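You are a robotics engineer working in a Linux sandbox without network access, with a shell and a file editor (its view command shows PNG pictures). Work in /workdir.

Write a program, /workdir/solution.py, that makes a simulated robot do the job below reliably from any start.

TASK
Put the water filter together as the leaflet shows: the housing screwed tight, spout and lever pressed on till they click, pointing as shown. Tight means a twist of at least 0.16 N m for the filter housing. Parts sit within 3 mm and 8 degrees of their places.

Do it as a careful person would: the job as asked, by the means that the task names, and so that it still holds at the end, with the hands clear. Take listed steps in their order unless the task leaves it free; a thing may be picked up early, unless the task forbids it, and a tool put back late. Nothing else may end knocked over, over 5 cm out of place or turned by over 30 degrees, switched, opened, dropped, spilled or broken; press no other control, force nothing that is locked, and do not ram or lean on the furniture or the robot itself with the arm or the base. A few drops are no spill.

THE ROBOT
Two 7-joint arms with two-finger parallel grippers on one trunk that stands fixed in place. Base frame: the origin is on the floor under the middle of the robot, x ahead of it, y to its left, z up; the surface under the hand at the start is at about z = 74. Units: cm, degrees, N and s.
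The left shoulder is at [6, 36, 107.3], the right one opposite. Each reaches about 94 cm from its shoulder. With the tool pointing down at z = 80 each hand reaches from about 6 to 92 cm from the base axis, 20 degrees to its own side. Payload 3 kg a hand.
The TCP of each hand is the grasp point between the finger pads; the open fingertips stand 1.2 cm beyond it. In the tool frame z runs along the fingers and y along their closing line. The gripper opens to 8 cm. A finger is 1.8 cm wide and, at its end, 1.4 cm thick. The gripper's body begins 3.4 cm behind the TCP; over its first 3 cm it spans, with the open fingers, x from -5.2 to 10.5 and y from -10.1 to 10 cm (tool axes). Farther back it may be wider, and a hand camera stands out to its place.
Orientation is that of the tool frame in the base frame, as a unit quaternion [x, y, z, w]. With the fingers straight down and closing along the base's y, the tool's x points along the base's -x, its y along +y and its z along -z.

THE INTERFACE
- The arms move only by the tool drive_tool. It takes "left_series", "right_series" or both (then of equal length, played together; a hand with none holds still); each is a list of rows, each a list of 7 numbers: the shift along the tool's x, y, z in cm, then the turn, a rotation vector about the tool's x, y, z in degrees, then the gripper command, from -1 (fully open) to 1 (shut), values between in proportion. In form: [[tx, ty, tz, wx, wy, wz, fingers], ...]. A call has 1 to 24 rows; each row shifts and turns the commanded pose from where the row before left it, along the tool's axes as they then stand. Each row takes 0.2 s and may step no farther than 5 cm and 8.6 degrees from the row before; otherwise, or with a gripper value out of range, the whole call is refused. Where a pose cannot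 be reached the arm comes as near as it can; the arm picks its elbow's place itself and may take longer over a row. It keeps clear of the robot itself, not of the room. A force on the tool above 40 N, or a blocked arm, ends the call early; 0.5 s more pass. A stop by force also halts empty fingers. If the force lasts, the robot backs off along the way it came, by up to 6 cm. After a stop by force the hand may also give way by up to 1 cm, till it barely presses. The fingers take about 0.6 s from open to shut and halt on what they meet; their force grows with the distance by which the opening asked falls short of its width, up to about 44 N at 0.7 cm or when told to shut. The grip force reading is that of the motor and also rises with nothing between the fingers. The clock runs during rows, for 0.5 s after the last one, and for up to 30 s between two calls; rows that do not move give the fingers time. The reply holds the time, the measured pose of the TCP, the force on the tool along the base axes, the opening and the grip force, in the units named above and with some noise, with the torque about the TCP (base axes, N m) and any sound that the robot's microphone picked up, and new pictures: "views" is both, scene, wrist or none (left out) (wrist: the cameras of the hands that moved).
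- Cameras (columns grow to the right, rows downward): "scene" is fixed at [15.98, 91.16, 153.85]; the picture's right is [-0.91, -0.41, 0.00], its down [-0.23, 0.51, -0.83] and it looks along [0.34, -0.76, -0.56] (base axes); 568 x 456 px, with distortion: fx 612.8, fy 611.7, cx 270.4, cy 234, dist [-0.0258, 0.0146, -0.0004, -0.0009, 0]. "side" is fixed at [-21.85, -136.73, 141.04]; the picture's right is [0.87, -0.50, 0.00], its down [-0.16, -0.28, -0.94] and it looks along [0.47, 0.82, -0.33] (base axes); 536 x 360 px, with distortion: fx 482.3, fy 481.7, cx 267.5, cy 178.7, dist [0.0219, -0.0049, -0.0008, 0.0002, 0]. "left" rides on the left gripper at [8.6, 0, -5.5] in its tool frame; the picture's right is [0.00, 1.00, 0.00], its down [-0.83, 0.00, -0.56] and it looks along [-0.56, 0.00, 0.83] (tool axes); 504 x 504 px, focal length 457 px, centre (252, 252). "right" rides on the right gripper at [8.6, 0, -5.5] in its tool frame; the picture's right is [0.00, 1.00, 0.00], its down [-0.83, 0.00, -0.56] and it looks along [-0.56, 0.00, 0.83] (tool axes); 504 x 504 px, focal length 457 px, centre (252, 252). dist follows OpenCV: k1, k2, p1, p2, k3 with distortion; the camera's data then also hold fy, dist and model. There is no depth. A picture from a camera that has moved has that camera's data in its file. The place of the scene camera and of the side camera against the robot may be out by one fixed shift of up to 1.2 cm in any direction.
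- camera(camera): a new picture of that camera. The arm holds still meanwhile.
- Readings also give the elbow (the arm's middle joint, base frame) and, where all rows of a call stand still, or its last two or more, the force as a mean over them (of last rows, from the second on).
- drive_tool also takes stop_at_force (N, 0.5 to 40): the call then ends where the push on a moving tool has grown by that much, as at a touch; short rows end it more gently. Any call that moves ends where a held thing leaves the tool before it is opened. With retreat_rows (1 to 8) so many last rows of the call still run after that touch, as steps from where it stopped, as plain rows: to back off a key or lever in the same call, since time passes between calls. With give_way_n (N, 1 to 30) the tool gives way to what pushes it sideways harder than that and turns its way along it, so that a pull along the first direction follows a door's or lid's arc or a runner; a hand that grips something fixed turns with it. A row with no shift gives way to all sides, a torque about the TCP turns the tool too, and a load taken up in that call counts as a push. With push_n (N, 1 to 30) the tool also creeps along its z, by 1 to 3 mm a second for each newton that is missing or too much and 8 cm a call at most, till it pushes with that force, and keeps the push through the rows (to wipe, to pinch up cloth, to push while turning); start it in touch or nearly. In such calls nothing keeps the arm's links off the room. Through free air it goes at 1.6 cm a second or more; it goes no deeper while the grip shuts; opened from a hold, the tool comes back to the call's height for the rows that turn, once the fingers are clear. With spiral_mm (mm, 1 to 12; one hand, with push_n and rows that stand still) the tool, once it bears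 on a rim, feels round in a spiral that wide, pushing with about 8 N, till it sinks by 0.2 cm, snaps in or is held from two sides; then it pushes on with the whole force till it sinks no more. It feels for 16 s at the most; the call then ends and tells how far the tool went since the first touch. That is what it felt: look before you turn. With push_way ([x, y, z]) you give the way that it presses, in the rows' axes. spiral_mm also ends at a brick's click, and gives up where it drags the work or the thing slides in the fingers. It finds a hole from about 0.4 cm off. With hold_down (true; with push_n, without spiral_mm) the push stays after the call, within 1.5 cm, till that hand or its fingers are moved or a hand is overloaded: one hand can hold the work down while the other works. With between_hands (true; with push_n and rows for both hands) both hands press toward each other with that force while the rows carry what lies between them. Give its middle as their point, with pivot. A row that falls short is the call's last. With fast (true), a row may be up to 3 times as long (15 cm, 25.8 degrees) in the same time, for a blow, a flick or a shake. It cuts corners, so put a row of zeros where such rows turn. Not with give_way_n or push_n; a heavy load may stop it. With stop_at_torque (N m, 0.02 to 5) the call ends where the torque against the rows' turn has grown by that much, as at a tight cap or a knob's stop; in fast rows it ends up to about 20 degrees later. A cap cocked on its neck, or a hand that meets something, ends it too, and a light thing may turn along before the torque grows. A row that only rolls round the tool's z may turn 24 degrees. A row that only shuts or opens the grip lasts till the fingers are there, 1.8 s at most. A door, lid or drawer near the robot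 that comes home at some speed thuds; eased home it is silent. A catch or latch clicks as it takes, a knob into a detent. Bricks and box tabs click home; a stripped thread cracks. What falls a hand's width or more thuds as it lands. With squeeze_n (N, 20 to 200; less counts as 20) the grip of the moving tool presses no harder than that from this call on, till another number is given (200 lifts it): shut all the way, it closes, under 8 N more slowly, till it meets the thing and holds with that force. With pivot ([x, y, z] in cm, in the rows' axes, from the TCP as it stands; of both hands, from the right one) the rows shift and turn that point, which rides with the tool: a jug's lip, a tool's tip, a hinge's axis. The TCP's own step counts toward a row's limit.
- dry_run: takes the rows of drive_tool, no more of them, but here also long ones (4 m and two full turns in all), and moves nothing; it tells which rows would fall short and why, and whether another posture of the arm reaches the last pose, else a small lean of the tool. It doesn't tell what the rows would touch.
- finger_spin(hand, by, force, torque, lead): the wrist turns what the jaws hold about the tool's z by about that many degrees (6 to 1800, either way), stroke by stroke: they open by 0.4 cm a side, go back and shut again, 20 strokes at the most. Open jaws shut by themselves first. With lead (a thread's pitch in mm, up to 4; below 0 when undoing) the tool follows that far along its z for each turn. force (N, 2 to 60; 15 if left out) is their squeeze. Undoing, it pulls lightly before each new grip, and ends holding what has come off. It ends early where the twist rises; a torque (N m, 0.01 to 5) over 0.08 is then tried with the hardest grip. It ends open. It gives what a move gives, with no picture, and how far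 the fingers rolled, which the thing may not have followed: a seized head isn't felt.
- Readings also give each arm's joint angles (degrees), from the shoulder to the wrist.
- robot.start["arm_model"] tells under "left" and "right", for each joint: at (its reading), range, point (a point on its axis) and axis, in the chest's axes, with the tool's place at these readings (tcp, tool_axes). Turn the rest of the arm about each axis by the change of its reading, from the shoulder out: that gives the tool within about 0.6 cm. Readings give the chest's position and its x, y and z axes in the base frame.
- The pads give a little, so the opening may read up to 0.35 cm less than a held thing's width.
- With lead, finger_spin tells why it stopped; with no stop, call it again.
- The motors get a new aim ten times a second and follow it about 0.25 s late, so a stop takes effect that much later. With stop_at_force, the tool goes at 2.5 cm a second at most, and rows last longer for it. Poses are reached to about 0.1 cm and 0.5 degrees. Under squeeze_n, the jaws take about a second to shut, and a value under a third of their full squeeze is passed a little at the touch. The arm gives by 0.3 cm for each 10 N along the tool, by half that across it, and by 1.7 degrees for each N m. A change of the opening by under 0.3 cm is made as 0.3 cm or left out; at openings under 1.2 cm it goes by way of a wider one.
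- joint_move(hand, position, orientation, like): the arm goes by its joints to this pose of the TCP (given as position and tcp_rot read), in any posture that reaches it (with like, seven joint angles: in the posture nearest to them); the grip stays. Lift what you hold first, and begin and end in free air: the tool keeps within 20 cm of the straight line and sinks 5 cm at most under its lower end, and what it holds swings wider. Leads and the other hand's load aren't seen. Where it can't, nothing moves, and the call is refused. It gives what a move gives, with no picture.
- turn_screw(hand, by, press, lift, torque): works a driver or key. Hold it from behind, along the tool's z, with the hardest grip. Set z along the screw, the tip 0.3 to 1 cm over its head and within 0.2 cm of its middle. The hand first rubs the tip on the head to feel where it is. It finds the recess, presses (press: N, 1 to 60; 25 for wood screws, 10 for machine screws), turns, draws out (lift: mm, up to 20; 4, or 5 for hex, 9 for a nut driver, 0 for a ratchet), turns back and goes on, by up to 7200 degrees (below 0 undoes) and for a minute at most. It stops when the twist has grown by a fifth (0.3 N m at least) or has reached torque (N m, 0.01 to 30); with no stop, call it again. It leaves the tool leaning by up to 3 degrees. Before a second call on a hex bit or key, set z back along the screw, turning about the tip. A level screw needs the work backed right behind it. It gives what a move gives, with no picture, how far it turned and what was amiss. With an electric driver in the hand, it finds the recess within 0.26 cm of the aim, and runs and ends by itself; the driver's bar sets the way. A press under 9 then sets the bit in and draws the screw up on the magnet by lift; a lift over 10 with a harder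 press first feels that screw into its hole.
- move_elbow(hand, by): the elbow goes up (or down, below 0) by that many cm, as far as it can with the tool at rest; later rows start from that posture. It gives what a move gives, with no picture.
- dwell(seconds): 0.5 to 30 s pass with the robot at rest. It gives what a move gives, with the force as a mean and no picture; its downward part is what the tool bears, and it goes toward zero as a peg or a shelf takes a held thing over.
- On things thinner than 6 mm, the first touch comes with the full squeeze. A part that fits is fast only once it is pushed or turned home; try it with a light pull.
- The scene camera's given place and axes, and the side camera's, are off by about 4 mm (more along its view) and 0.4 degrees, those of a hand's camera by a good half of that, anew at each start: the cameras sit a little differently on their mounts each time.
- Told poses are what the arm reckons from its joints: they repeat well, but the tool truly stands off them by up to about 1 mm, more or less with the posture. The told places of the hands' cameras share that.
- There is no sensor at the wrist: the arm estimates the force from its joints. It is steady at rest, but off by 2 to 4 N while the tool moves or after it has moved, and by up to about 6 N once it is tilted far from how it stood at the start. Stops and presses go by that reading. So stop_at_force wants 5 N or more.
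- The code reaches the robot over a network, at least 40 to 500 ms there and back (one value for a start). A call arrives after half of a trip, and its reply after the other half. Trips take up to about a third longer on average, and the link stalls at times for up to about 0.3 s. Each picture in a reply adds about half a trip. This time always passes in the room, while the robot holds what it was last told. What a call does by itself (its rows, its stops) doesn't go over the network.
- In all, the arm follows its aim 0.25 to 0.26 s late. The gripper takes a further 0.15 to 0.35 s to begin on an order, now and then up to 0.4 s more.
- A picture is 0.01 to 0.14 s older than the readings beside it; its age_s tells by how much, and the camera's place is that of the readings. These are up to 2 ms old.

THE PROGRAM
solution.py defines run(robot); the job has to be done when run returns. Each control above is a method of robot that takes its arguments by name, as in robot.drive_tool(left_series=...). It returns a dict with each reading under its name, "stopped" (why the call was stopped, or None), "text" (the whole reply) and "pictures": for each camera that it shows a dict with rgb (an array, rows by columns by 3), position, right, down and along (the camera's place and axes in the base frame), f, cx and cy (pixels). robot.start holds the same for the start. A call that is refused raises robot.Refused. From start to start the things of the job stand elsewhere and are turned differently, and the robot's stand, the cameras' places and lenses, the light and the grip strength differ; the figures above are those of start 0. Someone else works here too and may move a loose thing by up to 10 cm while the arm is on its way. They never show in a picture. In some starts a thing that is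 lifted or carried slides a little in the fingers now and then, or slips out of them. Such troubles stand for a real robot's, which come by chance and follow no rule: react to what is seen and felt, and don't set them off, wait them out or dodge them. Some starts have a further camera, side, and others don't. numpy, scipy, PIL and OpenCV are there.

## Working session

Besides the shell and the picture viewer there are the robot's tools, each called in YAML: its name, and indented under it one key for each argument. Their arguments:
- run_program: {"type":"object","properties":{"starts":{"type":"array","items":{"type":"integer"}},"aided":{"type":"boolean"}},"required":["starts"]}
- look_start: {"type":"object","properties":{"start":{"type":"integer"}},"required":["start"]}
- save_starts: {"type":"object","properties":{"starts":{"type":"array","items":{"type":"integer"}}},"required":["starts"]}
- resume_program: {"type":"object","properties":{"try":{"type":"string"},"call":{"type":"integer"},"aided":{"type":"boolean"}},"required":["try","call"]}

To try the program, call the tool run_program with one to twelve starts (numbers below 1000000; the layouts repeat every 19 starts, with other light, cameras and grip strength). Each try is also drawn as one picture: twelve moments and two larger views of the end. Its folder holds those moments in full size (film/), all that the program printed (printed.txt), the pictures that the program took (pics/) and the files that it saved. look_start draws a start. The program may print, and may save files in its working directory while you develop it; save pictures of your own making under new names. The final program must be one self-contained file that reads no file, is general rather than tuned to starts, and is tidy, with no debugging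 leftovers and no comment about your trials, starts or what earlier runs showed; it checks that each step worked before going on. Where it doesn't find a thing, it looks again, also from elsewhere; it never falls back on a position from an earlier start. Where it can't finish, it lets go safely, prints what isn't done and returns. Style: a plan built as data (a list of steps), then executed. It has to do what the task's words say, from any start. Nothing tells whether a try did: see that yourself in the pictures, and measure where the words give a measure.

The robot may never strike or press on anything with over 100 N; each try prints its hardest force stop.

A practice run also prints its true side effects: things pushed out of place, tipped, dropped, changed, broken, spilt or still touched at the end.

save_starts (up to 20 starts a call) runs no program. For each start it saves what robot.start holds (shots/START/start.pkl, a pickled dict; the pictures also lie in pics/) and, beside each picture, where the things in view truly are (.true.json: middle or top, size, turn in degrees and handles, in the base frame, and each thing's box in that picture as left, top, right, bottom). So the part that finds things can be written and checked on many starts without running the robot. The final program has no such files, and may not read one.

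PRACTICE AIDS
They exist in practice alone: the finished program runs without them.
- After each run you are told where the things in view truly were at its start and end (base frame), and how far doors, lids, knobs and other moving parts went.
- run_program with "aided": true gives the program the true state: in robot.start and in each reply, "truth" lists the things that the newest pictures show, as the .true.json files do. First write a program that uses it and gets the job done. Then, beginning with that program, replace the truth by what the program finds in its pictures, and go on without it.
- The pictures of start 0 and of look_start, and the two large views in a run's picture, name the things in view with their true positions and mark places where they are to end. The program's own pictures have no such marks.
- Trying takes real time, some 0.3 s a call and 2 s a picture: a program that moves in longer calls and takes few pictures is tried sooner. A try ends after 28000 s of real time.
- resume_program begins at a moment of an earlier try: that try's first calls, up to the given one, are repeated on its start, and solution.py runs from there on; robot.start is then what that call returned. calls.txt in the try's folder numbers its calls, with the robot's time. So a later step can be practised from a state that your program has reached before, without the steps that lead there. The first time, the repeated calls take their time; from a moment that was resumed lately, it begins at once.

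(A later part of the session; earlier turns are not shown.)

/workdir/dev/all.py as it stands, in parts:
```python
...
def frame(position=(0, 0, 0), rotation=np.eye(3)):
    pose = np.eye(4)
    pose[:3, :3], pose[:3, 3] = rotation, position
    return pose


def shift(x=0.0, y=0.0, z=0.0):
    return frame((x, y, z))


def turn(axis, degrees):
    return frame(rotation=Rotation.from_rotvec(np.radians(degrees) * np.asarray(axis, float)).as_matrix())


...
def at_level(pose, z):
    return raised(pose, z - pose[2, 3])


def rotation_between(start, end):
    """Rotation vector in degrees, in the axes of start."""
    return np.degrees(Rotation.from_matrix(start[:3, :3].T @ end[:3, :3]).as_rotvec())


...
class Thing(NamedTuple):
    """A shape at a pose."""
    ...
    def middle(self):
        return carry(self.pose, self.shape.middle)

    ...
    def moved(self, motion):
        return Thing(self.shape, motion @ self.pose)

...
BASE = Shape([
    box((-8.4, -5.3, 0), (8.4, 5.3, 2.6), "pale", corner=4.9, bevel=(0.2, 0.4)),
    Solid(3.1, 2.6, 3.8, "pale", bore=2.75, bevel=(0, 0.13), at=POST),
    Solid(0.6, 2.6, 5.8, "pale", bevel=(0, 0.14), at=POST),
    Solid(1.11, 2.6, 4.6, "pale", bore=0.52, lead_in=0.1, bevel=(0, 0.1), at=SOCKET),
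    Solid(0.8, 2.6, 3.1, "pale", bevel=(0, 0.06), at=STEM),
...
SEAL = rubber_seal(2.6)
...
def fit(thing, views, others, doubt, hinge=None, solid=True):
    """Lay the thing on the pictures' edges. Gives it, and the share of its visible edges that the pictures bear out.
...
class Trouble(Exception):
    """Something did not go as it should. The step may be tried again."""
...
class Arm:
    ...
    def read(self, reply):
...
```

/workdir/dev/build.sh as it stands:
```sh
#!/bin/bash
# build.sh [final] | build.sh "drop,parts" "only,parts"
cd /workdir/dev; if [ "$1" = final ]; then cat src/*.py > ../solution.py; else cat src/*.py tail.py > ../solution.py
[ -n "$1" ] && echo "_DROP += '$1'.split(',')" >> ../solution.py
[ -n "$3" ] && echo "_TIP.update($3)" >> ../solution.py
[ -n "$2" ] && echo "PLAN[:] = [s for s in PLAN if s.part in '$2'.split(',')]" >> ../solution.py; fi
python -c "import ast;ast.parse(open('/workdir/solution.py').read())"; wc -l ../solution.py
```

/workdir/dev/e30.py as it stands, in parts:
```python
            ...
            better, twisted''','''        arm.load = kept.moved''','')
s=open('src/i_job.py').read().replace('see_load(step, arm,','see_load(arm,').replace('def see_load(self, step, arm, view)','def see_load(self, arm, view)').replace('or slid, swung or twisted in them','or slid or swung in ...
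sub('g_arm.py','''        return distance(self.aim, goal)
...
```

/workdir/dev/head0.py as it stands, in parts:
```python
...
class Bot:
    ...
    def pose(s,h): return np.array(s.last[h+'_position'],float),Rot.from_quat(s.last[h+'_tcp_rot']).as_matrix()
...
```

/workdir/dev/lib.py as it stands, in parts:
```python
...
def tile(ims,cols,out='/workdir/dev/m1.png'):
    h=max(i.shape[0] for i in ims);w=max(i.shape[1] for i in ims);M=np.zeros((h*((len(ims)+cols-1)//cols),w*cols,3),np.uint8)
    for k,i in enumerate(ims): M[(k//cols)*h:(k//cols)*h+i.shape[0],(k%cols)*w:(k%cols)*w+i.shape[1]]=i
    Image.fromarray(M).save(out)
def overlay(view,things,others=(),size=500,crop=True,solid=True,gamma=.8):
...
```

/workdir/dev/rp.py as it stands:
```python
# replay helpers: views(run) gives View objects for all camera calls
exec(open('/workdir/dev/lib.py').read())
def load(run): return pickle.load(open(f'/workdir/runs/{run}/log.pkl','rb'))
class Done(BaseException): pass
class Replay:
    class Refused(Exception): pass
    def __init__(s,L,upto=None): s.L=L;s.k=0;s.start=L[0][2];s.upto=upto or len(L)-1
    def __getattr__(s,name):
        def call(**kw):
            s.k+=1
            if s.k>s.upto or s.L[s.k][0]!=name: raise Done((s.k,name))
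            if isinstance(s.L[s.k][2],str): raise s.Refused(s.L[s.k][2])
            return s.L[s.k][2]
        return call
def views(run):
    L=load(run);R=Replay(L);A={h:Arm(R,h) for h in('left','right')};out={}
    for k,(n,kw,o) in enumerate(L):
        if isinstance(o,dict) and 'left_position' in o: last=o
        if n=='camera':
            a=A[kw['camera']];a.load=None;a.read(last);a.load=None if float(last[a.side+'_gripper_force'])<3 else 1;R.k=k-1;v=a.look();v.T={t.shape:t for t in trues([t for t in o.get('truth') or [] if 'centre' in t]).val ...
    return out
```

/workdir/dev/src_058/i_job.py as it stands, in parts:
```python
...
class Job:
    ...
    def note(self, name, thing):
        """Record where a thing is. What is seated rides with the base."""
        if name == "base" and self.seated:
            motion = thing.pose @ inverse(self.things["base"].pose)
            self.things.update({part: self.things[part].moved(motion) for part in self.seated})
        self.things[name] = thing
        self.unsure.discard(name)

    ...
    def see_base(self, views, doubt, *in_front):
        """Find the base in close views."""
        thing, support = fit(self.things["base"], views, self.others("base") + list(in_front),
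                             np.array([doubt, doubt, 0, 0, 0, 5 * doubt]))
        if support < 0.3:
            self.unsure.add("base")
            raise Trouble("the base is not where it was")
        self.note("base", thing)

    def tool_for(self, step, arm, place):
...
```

View /workdir/dev/m1.png

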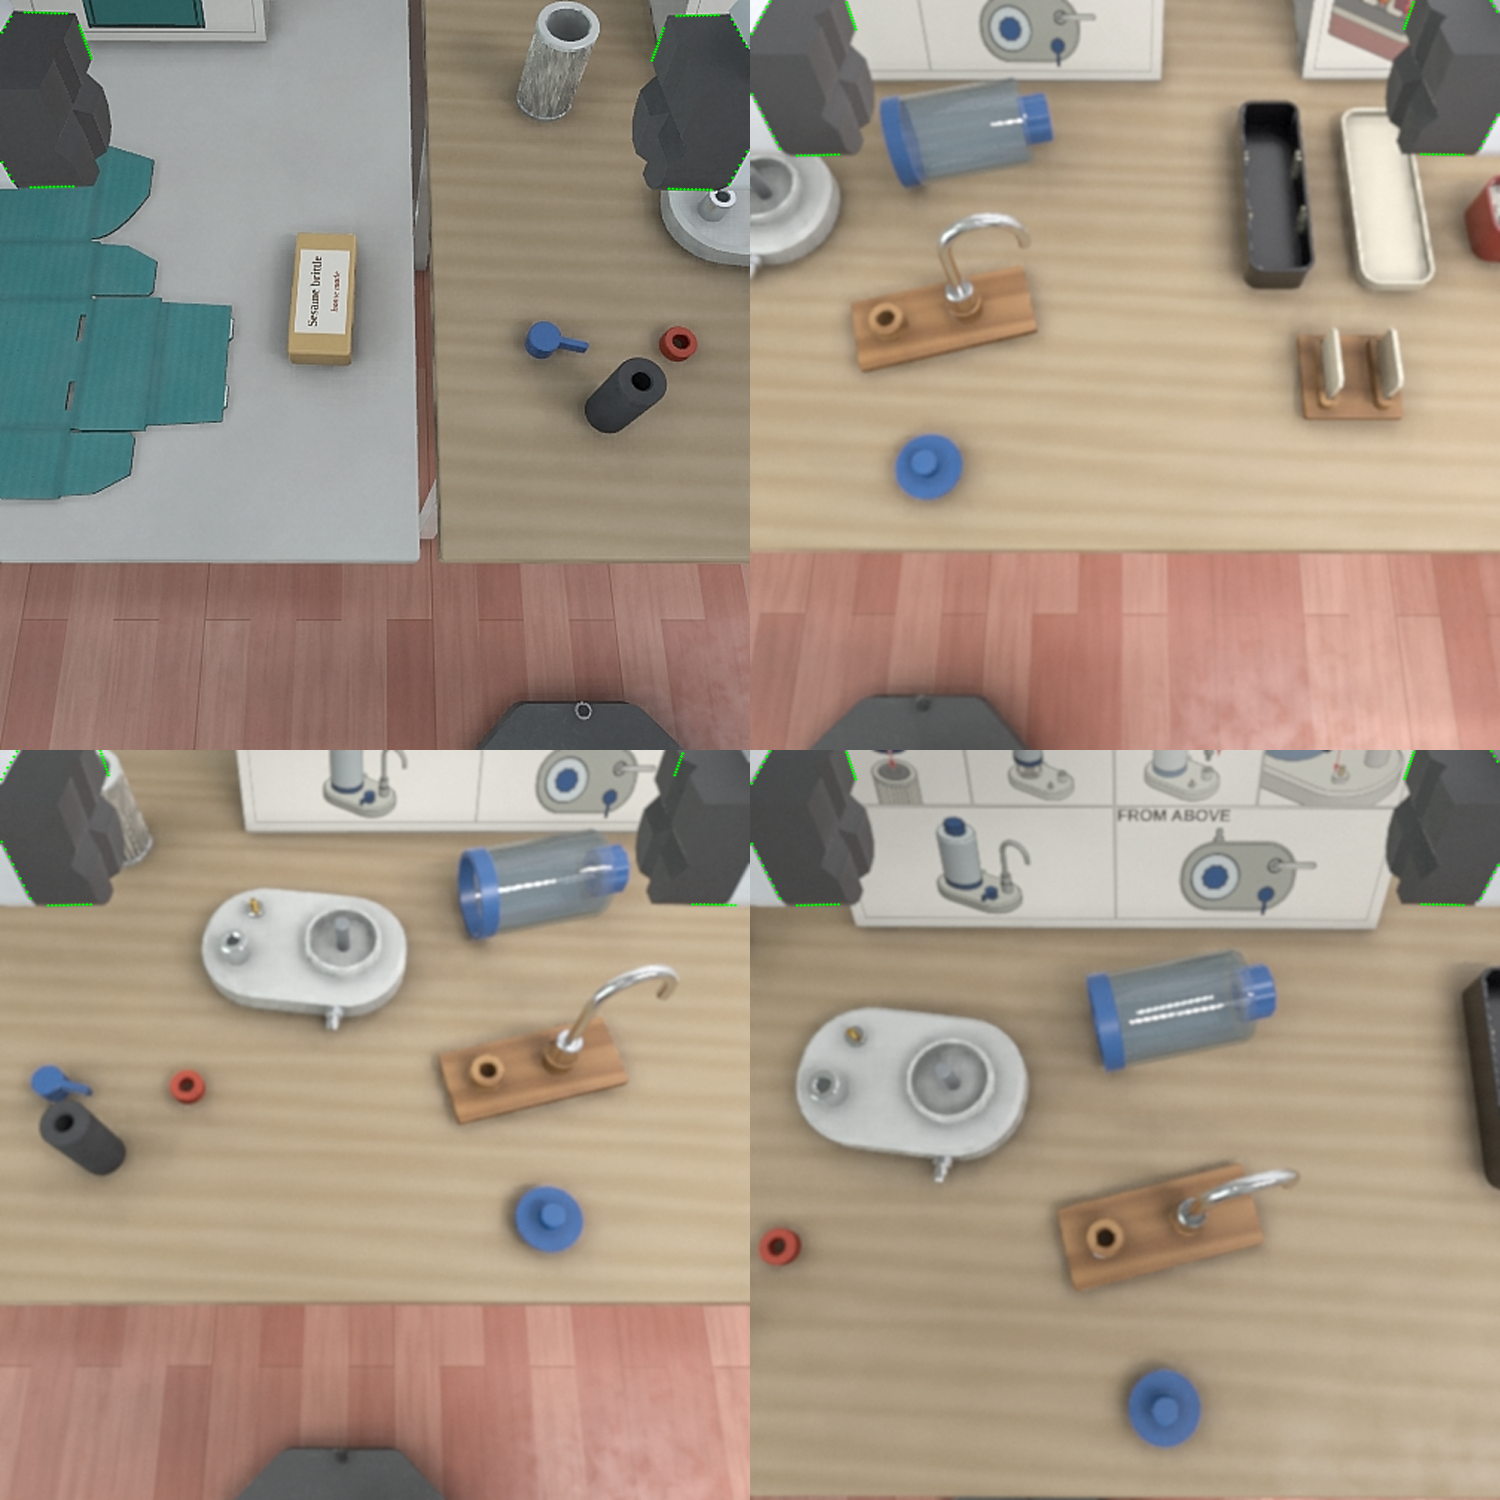

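```bash
cd /workdir/dev; cat > t60.py <<'E'
exec(open('rp.py').read())
V=views('060_start175')
ims=[]
B=Thing(BASE,frame((66.1,.2,76.9))@turn(Z,83.1)@frame((0,-.9,-2.9)))
for k,v in V.items():
    if v.h=='right' and k>18:
        held=[v.T[SEAL]] if SEAL in v.T else []
        a,s=fit(B,[v],held,np.array([.35,.35,0,0,0,1.75]))
        b,s2=fit(B,[v],held,np.array([.35,.35,.2,0,0,1.75]))
        c,s3=fit(b,[v],held,np.array([.2,.2,.2,.5,.5,1.75]))
        print(k,round(s,3),a.middle-B.middle,round(s2,3),b.middle-B.middle,round(s3,3),c.middle-B.middle,rotation_between(B.pose,c.pose))
        if k in(27,53): ims+=[overlay(v,[a],held,size=750),overlay(v,[c],held,size=750)]
tile(ims[:4],2)
E
python t60.py; cd ../runs; grep -h "note base" 054*/notes.txt | awk '{for(i=1;i<=NF;i++) if($i=="sup") print $(i+1)}' | sort -n | awk '{a[NR]=$1} END{print NR,a[1],a[2],a[3],a[int(NR*.02)],a[int(NR*.05)],a[int(NR*.1)],a[int(NR*.5)]}'; grep -c "base is not where" 0[45]*/printed.txt | grep -v ":0"
```

```text
20 0.449 [-0.344  0.009 -0.   ] 0.485 [-0.065 -0.05  -0.199] 0.485 [-0.047 -0.056 -0.205] [-0.072  0.043 -0.459]
25 0.0 [0. 0. 0.] 0.0 [0. 0. 0.] 0.0 [0. 0. 0.] [0. 0. 0.]
27 0.29 [ 0.004  0.09  -0.   ] 0.461 [ 0.037  0.005 -0.21 ] 0.463 [ 0.042  0.003 -0.219] [-0.003  0.087 -0.379]
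37 0.306 [ 0.014  0.027 -0.   ] 0.478 [ 0.048  0.027 -0.174] 0.483 [ 0.054  0.027 -0.181] [-0.091  0.094 -0.372]
40 0.293 [-0.012  0.057 -0.   ] 0.438 [ 0.02   0.059 -0.206] 0.445 [ 0.026  0.062 -0.212] [-0.074  0.118 -0.413]
50 0.333 [ 0.049  0.052 -0.   ] 0.45 [ 0.025  0.077 -0.146] 0.451 [ 0.025  0.077 -0.15 ] [-0.007  0.033 -0.335]
53 0.284 [ 0.03  0.01 -0.  ] 0.434 [-0.009  0.068 -0.189] 0.436 [-0.01   0.065 -0.191] [ 0.022  0.07  -0.31 ]
63 0.309 [-0.012 -0.028 -0.   ] 0.491 [-0.014  0.102 -0.184] 0.499 [-0.015  0.107 -0.186] [ 0.199  0.004 -0.576]
66 0.298 [-0.029  0.076 -0.   ] 0.471 [-0.03   0.106 -0.177] 0.479 [-0.029  0.111 -0.178] [ 0.188  0.026 -0.531]
68 0.284 [-0.028  0.075 -0.   ] 0.476 [-0.028  0.085 -0.188] 0.484 [-0.028  0.09  -0.187] [ 0.182  0.01  -0.531]
78 0.308 [ 0.07   0.103 -0.   ] 0.467 [-0.066  0.089 -0.161] 0.474 [-0.074  0.092 -0.171] [ 0.145 -0.041 -0.436]
81 0.305 [ 0.016  0.093 -0.   ] 0.441 [-0.043  0.072 -0.17 ] 0.444 [-0.049  0.073 -0.177] [ 0.101 -0.059 -0.495]
87 0.41 [-0.025  0.016 -0.   ] 0.529 [-0.072  0.065 -0.149] 0.549 [-0.083  0.069 -0.163] [ 0.281 -0.006 -0.458]
90 0.511 [-0.064 -0.139 -0.   ] 0.514 [-0.037 -0.119 -0.074] 0.515 [-0.028 -0.114 -0.106] [-0.024  0.028  0.02 ]
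92 0.495 [-0.146 -0.056 -0.   ] 0.495 [-0.133 -0.058 -0.042] 0.497 [-0.129 -0.061 -0.057] [-0.     0.005  0.112]
299 0.33 0.34 0.34 0.36 0.39 0.41 0.54
051_start142/printed.txt:1
057_start1016/printed.txt:1
059_start175/printed.txt:4
```

View /workdir/dev/m1.png

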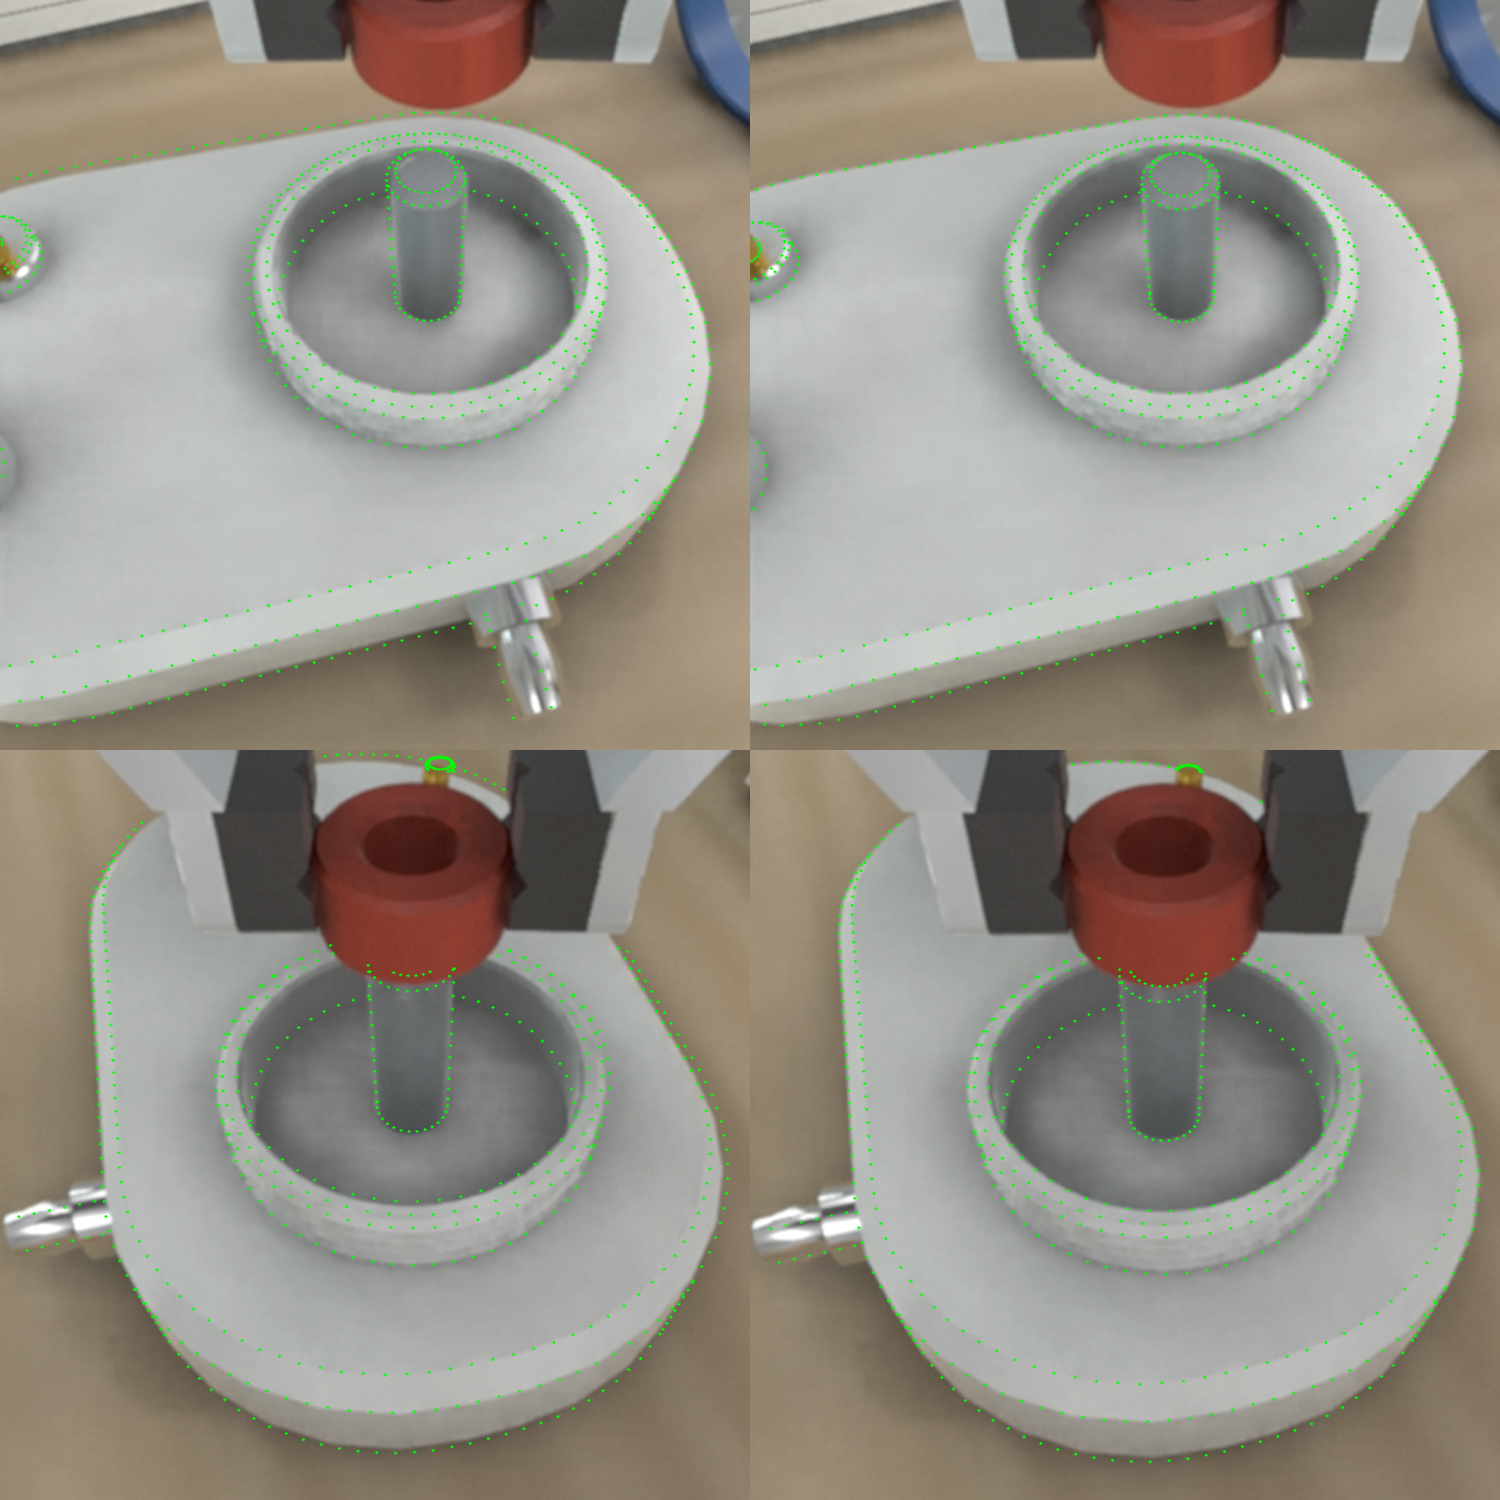

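```bash
cd /workdir/dev; cat > t61.py <<'E'
exec(open('rp.py').read())
rng=np.random.default_rng(0)
res=[];t0=time.time()
for run in ['060_start175']+[os.path.basename(p) for p in sorted(glob.glob('../runs/054_*'))[:4]]:
    V=views(run)
    for k,v in V.items():
        if BASE not in v.T or v.eye[2]>102 or np.linalg.norm((v.tool[:3,3]-v.T[BASE].middle)[:2])>9: continue
        B=v.T[BASE];oth=[t for s,t in v.T.items() if s is not BASE]
        for d in (0,rng.uniform(1.5,4),rng.uniform(4,10)):
            a=rng.uniform(0,6.28);G=B.moved(shift(d*np.cos(a),d*np.sin(a)))
            r=[fit(G,[v],oth,np.array([.35,.35,z,0,0,1.75])) for z in (0,.2)]
            res.append([d]+[x[1] for x in r]+[np.linalg.norm((x[0].middle-B.middle)[:2]) for x in r]+[r[1][0].middle[2]-B.middle[2]])
R=np.array(res);print(len(R),time.time()-t0)
q=[0,2,10,50,90,98,100]
for name,m in (('there',R[:,0]==0),('moved',(R[:,0]>0))):
    for j in (1,2):
        mm=m&((R[:,j+2]>.5) if name=='moved' else True)
        print(name,j,mm.sum(),np.percentile(R[mm,j],q),'>=.3:',(R[mm,j]>=.3).sum())
m=R[:,0]==0
print('xy err',np.percentile(R[m,3],q),np.percentile(R[m,4],q),'z',np.percentile(R[m,5],q))
E
timeout 400 python t61.py
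```

```text
360 87.64615535736084
there 1 120 [0.281 0.291 0.362 0.52  0.579 0.594 0.602] >=.3: 114
there 2 120 [0.37  0.417 0.442 0.546 0.594 0.613 0.641] >=.3: 120
moved 1 240 [0.    0.043 0.056 0.097 0.159 0.248 0.295] >=.3: 0
moved 2 240 [0.    0.043 0.057 0.096 0.158 0.249 0.366] >=.3: 1
xy err [0.014 0.019 0.035 0.092 0.194 0.245 0.263] [0.015 0.016 0.038 0.104 0.195 0.234 0.249] z [-0.21  -0.188 -0.134 -0.054  0.014  0.036  0.066]
```

```bash
cd /workdir/dev; python - <<'E'
p='src/i_job.py';s=open(p).read()
a='''        """Find the base in close views."""
        thing, support = fit(self.things["base"], views, self.others("base") + list(in_front),
                             np.array([doubt, doubt, 0, 0, 0, 5 * doubt]))
        if support < 0.3:
            self.unsure.add("base")
            raise Trouble("the base is not where it was")
        self.note("base", thing)
'''
b='''        """Find the base in close views. If it fits badly, allow for a hand that is higher or lower than it reads."""
        base, others = self.things["base"], self.others("base") + list(in_front)
        for rise, needed in ((0.0, 0.3), (0.2, 0.37)):
            thing, support = fit(base, views, others, np.array([doubt, doubt, rise, 0, 0, 5 * doubt]))
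            if support >= needed:
                self.note("base", Thing(BASE, at_level(thing.pose, base.pose[2, 3])))
                return
        self.unsure.add("base")
        raise Trouble("the base is not where it was")
'''
assert s.count(a)==1
open(p,'w').write(s.replace(a,b))
E
./build.sh "none" "seal,cartridge"; awk 'length>120' src/*.py | wc -l
```

```text
2079 ../solution.py
0
```

run_program:
  starts: [175]
  aided: true

```text
start 175: the program ran to its end; ended at 110 s after 65 calls; force stops 0; side effects: none; picture: runs/061_start175/film.png
truly, at the start (base frame, cm): water filter base middle [66.1, 0.2, 76.9], turned 83.0 degrees; rubber seal middle [54.9, 9.0, 74.6], turned 79.0 degrees; carbon cartridge middle [49.5, 15.0, 77.6], turned 80.0 degrees; pleated sleeve middle [79.4, 17.3, 78.2], turned -88.0 degrees; cartridge stopper middle [44.3, -18.5, 75.3], turned -99.0 degrees; filter housing middle [72.2, -20.0, 77.6], turned -78.0 degrees; filter spout middle [57.7, -22.8, 81.1], turned -76.0 degrees; filter lever middle [54.8, 18.6, 74.9], turned -14.0 degrees; spout stand middle [56.5, -18.3, 75.3], turned -76.0 degrees; divider middle [51.5, -47.9, 77.0], turned -180.0 degrees; divider middle [51.5, -52.1, 77.0], turned -180.0 degrees; divider rack middle [51.5, -50.0, 75.1], turned -90.0 degrees; sesame brittle packet middle [58.5, 36.8, 75.3], turned -2.0 degrees; upper tier middle [67.5, -45.0, 75.6], turned -180.0 degrees; teal mailer right inner wall middle [53.5, 46.9, 74.1], turned to 0.0 degrees (shut 90.0, open 0.0); inner lid middle [67.5, -54.5, 74.9], turned -180.0 degrees
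truly, at the end (base frame, cm): water filter base middle [66.1, 0.2, 76.9], turned 83.0 degrees; rubber seal middle [66.6, -3.2, 77.2], turned 83.0 degrees; carbon cartridge middle [66.7, -3.2, 81.4], turned 70.0 degrees; pleated sleeve middle [79.4, 17.3, 78.2], turned -88.0 degrees; cartridge stopper middle [44.3, -18.5, 75.3], turned -99.0 degrees; filter housing middle [72.2, -20.0, 77.6], turned -78.0 degrees; filter spout middle [57.7, -22.8, 81.1], turned -76.0 degrees; filter lever middle [54.8, 18.6, 74.9], turned -14.0 degrees; divider middle [51.5, -52.1, 77.0], turned -180.0 degrees; divider middle [51.5, -47.9, 77.0], turned -180.0 degrees; teal mailer right front ear middle [45.6, 53.4, 74.1], turned to -0.0 degrees (shut 90.0, open 0.0); divider rack middle [51.5, -50.0, 75.1], turned -90.0 degrees; teal mailer front wall middle [45.5, 64.0, 74.1], turned to 0.0 degrees (shut 90.0, open 0.0); teal mailer right outer wall middle [53.5, 52.8, 74.1], turned to -0.0 degrees (shut 90.0, open 0.0); teal mailer right wall top middle [53.5, 49.8, 74.1], turned to 0.0 degrees (shut 90.0, open 0.0); teal mailer right inner wall middle [53.5, 46.9, 74.1], turned to 0.0 degrees (shut 90.0, open 0.0)
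truly, parts that move: teal mailer right inner wall turns from 90 (shut) to 0 (open) degrees: 0 at the start, 0 to 0 on the way, 0 at the end; teal mailer right wall top turns from 90 (shut) to 0 (open) degrees: 0 at the start, 0 to 0 on the way, 0 at the end; teal mailer right outer wall turns from 90 (shut) to 0 (open) degrees: -0 at the start, -0 to -0 on the way, -0 at the end; teal mailer right front ear turns from 90 (shut) to 0 (open) degrees: -0 at the start, -0 to -0 on the way, -0 at the end; teal mailer front wall turns from 90 (shut) to 0 (open) degrees: 0 at the start, 0 to 0 on the way, 0 at the end; teal mailer right back ear turns from 90 (shut) to 0 (open) degrees: 0 at the start, 0 to 0 on the way, 0 at the end; teal mailer left front ear turns from 90 (shut) to 0 (open) degrees: -0 at the start, -0 to -0 on the way, -0 at the end
```

```bash
cd /workdir/dev; ./build.sh final; diff final_058.py ../solution.py; grep -v "note \(housing\|stand\|sleeve\|stopper\|lever\|spout\)" ../runs/061*/notes.txt | cut -c1-170 | head -50
```

```text
1969 ../solution.py
1645,1651c1645,1653
<         """Find the base in close views."""
<         thing, support = fit(self.things["base"], views, self.others("base") + list(in_front),
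<                              np.array([doubt, doubt, 0, 0, 0, 5 * doubt]))
<         if support < 0.3:
<             self.unsure.add("base")
<             raise Trouble("the base is not where it was")
<         self.note("base", thing)
---
>         """Find the base in close views. If it fits badly, allow for a hand that is higher or lower than it reads."""
>         base, others = self.things["base"], self.others("base") + list(in_front)
>         for rise, needed in ((0.0, 0.3), (0.2, 0.37)):
>             thing, support = fit(base, views, others, np.array([doubt, doubt, rise, 0, 0, 5 * doubt]))
>             if support >= needed:
>                 self.note("base", Thing(BASE, at_level(thing.pose, base.pose[2, 3])))
>                 return
>         self.unsure.add("base")
>         raise Trouble("the base is not where it was")
  0    0.0 LOOK_FOR
  0    0.0 SURVEY
 16   17.8   note base [66.11  0.16 76.9 ] h83.5 l0.0 ERR [ 0.01 -0.04 -0.  ] true yaw 83.0 tilt 0 sup 0.62 score 1.56
 16   17.8   note cartridge [49.48 15.06 77.65] h-0.2 l0.0 ERR [-0.02  0.06  0.05] true yaw 80.0 tilt 0 sup 0.74 score 1.64
 16   17.8   note seal [54.92  8.97 74.59] h0.0 l0.0 ERR [ 0.02 -0.03 -0.01] true yaw 79.0 tilt 0 sup 0.49 score 0.94
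 16   17.8 TAKE seal right tilt 0 worth 4.5
 20   41.9   note seal [54.77  9.02 74.59] h-14.9 l0.0 ERR [-0.13  0.02 -0.01] true yaw 79.0 tilt 0 sup 0.52 score 1.34
 25   48.2   load seal [54.92  8.96 76.58] h-14.9 l0.1 ERR [ 0.02 -0.04 -0.22] true yaw 81.0 tilt 0 sup 1.48 w 2.38 inhand [-0.16  0.01  1.54]
 25   48.2 SEAT
 27   51.7   load seal [66.67 -3.14 82.46] h-21.6 l0.3 ERR [-0.03  0.06 -0.24] true yaw 75.0 tilt 0 sup 1.46 w 2.38 inhand [-0.16  0.01  1.54]
 27   51.7   note base [66.13  0.21 76.9 ] h82.8 l0.0 ERR [ 0.03  0.01 -0.  ] true yaw 83.0 tilt 0 sup 0.45 score -0.08
 30   55.0   load seal [66.54 -3.16 80.93] h-21.5 l0.1 ERR [-0.06  0.04 -0.27] true yaw 75.0 tilt 1 sup 1.49 w 2.38 inhand [-0.15  0.01  1.54]
 30   55.0   note base [66.03  0.32 76.9 ] h82.3 l0.0 ERR [-0.07  0.12 -0.  ] true yaw 83.0 tilt 0 sup 0.31 score -0.37
 32   56.4   load seal [66.51 -3.07 80.84] h-21.6 l0.4 ERR [ 0.01  0.03 -0.26] true yaw 75.0 tilt 1 sup 1.52 w 2.38 inhand [-0.15  0.01  1.54]
 32   56.4   note base [66.11  0.23 76.9 ] h82.7 l0.0 ERR [ 0.01  0.03 -0.  ] true yaw 83.0 tilt 0 sup 0.43 score -0.40
 34   58.0   load seal [66.57 -3.18 80.93] h-21.7 l0.2 ERR [-0.03  0.02 -0.17] true yaw 75.0 tilt 1 sup 1.51 w 2.38 inhand [-0.15  0.01  1.54]
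 34   58.0   note base [66.08  0.3  76.9 ] h82.4 l0.0 ERR [-0.02  0.1  -0.  ] true yaw 83.0 tilt 0 sup 0.30 score -0.18
 34   58.0 LOWER 0.0 bias 0
 36   61.5    * drive_tool {'stop_at_force': 6} | stopped in row 6 (right hand): the force on the tool changed by as muc | heard None z 80.95 F [-0.8, -1.5, 0.6] T [0.19,
 37   65.5   SLID seal [-0.13  0.04 -0.42] tilt 1 z 78.6 w 2.5
 37   65.5    * drive_tool {'push_n': 8, 'spiral_mm': 3, 'push_way': [-0.00477328879598043, 0.007018835977988833, 0.999963975178898]} | stopped in row 3 (right hand): it 
 37   65.5   down True base [66.1, 0.2] 83.0 seal [-3.3 -0.   4.6] y0 t1
 37   65.5   note seal [66.54 -3.09 77.2 ] h82.4 l0.0 ERR [-0.06  0.11 -3.9 ] true yaw 75.0 tilt 1 sup 0.30 score -0.18
 40   68.3 SEE_ON_BASE
 40   68.3   note base [65.93  0.22 76.9 ] h82.6 l0.0 ERR [-0.17  0.02 -0.  ] true yaw 83.0 tilt 0 sup 0.36 score -0.18
 40   68.3   note seal [66.48 -3.15 77.19] h82.7 l0.1 ERR [-0.12  0.05 -0.01] true yaw 83.0 tilt 0 sup 0.45 score 0.93
 40   68.3   seen True
 40   68.3 TAKE cartridge right tilt 0 worth 6.0
 45   78.9   note cartridge [49.49 15.15 77.64] h-149.2 l0.1 ERR [-0.01  0.15  0.04] true yaw 80.0 tilt 0 sup 0.40 score 1.30
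 50   85.8   load cartridge [49.25 14.99 79.56] h-149.0 l0.6 ERR [-0.15 -0.01 -0.24] true yaw 79.0 tilt 0 sup 1.79 w 3.26 inhand [-0.24 -0.01  4.76]
 50   85.8 SEAT
 52   90.0   load cartridge [66.43 -3.21 88.2 ] h-157.4 l0.2 ERR [-0.17 -0.01 -0.3 ] true yaw 70.0 tilt 1 sup 1.75 w 3.26 inhand [-0.25 -0.    4.76]
 52   90.0   note base [66.08  0.25 76.9 ] h82.5 l0.0 ERR [-0.02  0.05 -0.  ] true yaw 83.0 tilt 0 sup 0.44 score 1.02
 55   94.0   load cartridge [66.55 -3.13 83.92] h-157.4 l0.4 ERR [-0.15 -0.03 -0.28] true yaw 70.0 tilt 1 sup 1.77 w 3.26 inhand [-0.23 -0.01  4.77]
 55   94.0   note base [66.09  0.23 76.9 ] h82.3 l0.0 ERR [-0.01  0.03 -0.  ] true yaw 83.0 tilt 0 sup 0.40 score 0.88
 55   94.0 LOWER 0.0 bias 0
 57   97.3    * drive_tool {'stop_at_force': 6} | stopped in row 7 (right hand): the force on the tool changed by as muc | heard None z 84.03 F [0.9, 0.4, 0.8] T [0.02, 0
 58   99.7   down True base [66.1, 0.2] 83.0 cartridge [-3.3 -0.1  7.7] y-13 t0
 58   99.7   note cartridge [66.54 -3.16 81.45] h82.3 l0.0 ERR [-0.16 -0.06 -2.75] true yaw 70.0 tilt 1 sup 0.40 score 0.88
 61  102.5 SEE_ON_BASE
 61  102.5   note base [66.07  0.24 76.9 ] h82.3 l0.0 ERR [-0.03  0.04 -0.  ] true yaw 83.0 tilt 0 sup 0.44 score 0.88
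 61  102.5   note cartridge [66.48 -3.16 81.18] h82.2 l0.2 ERR [-0.22  0.04 -0.22] true yaw 70.0 tilt 0 sup 0.66 score 1.44
 61  102.5   seen True
```

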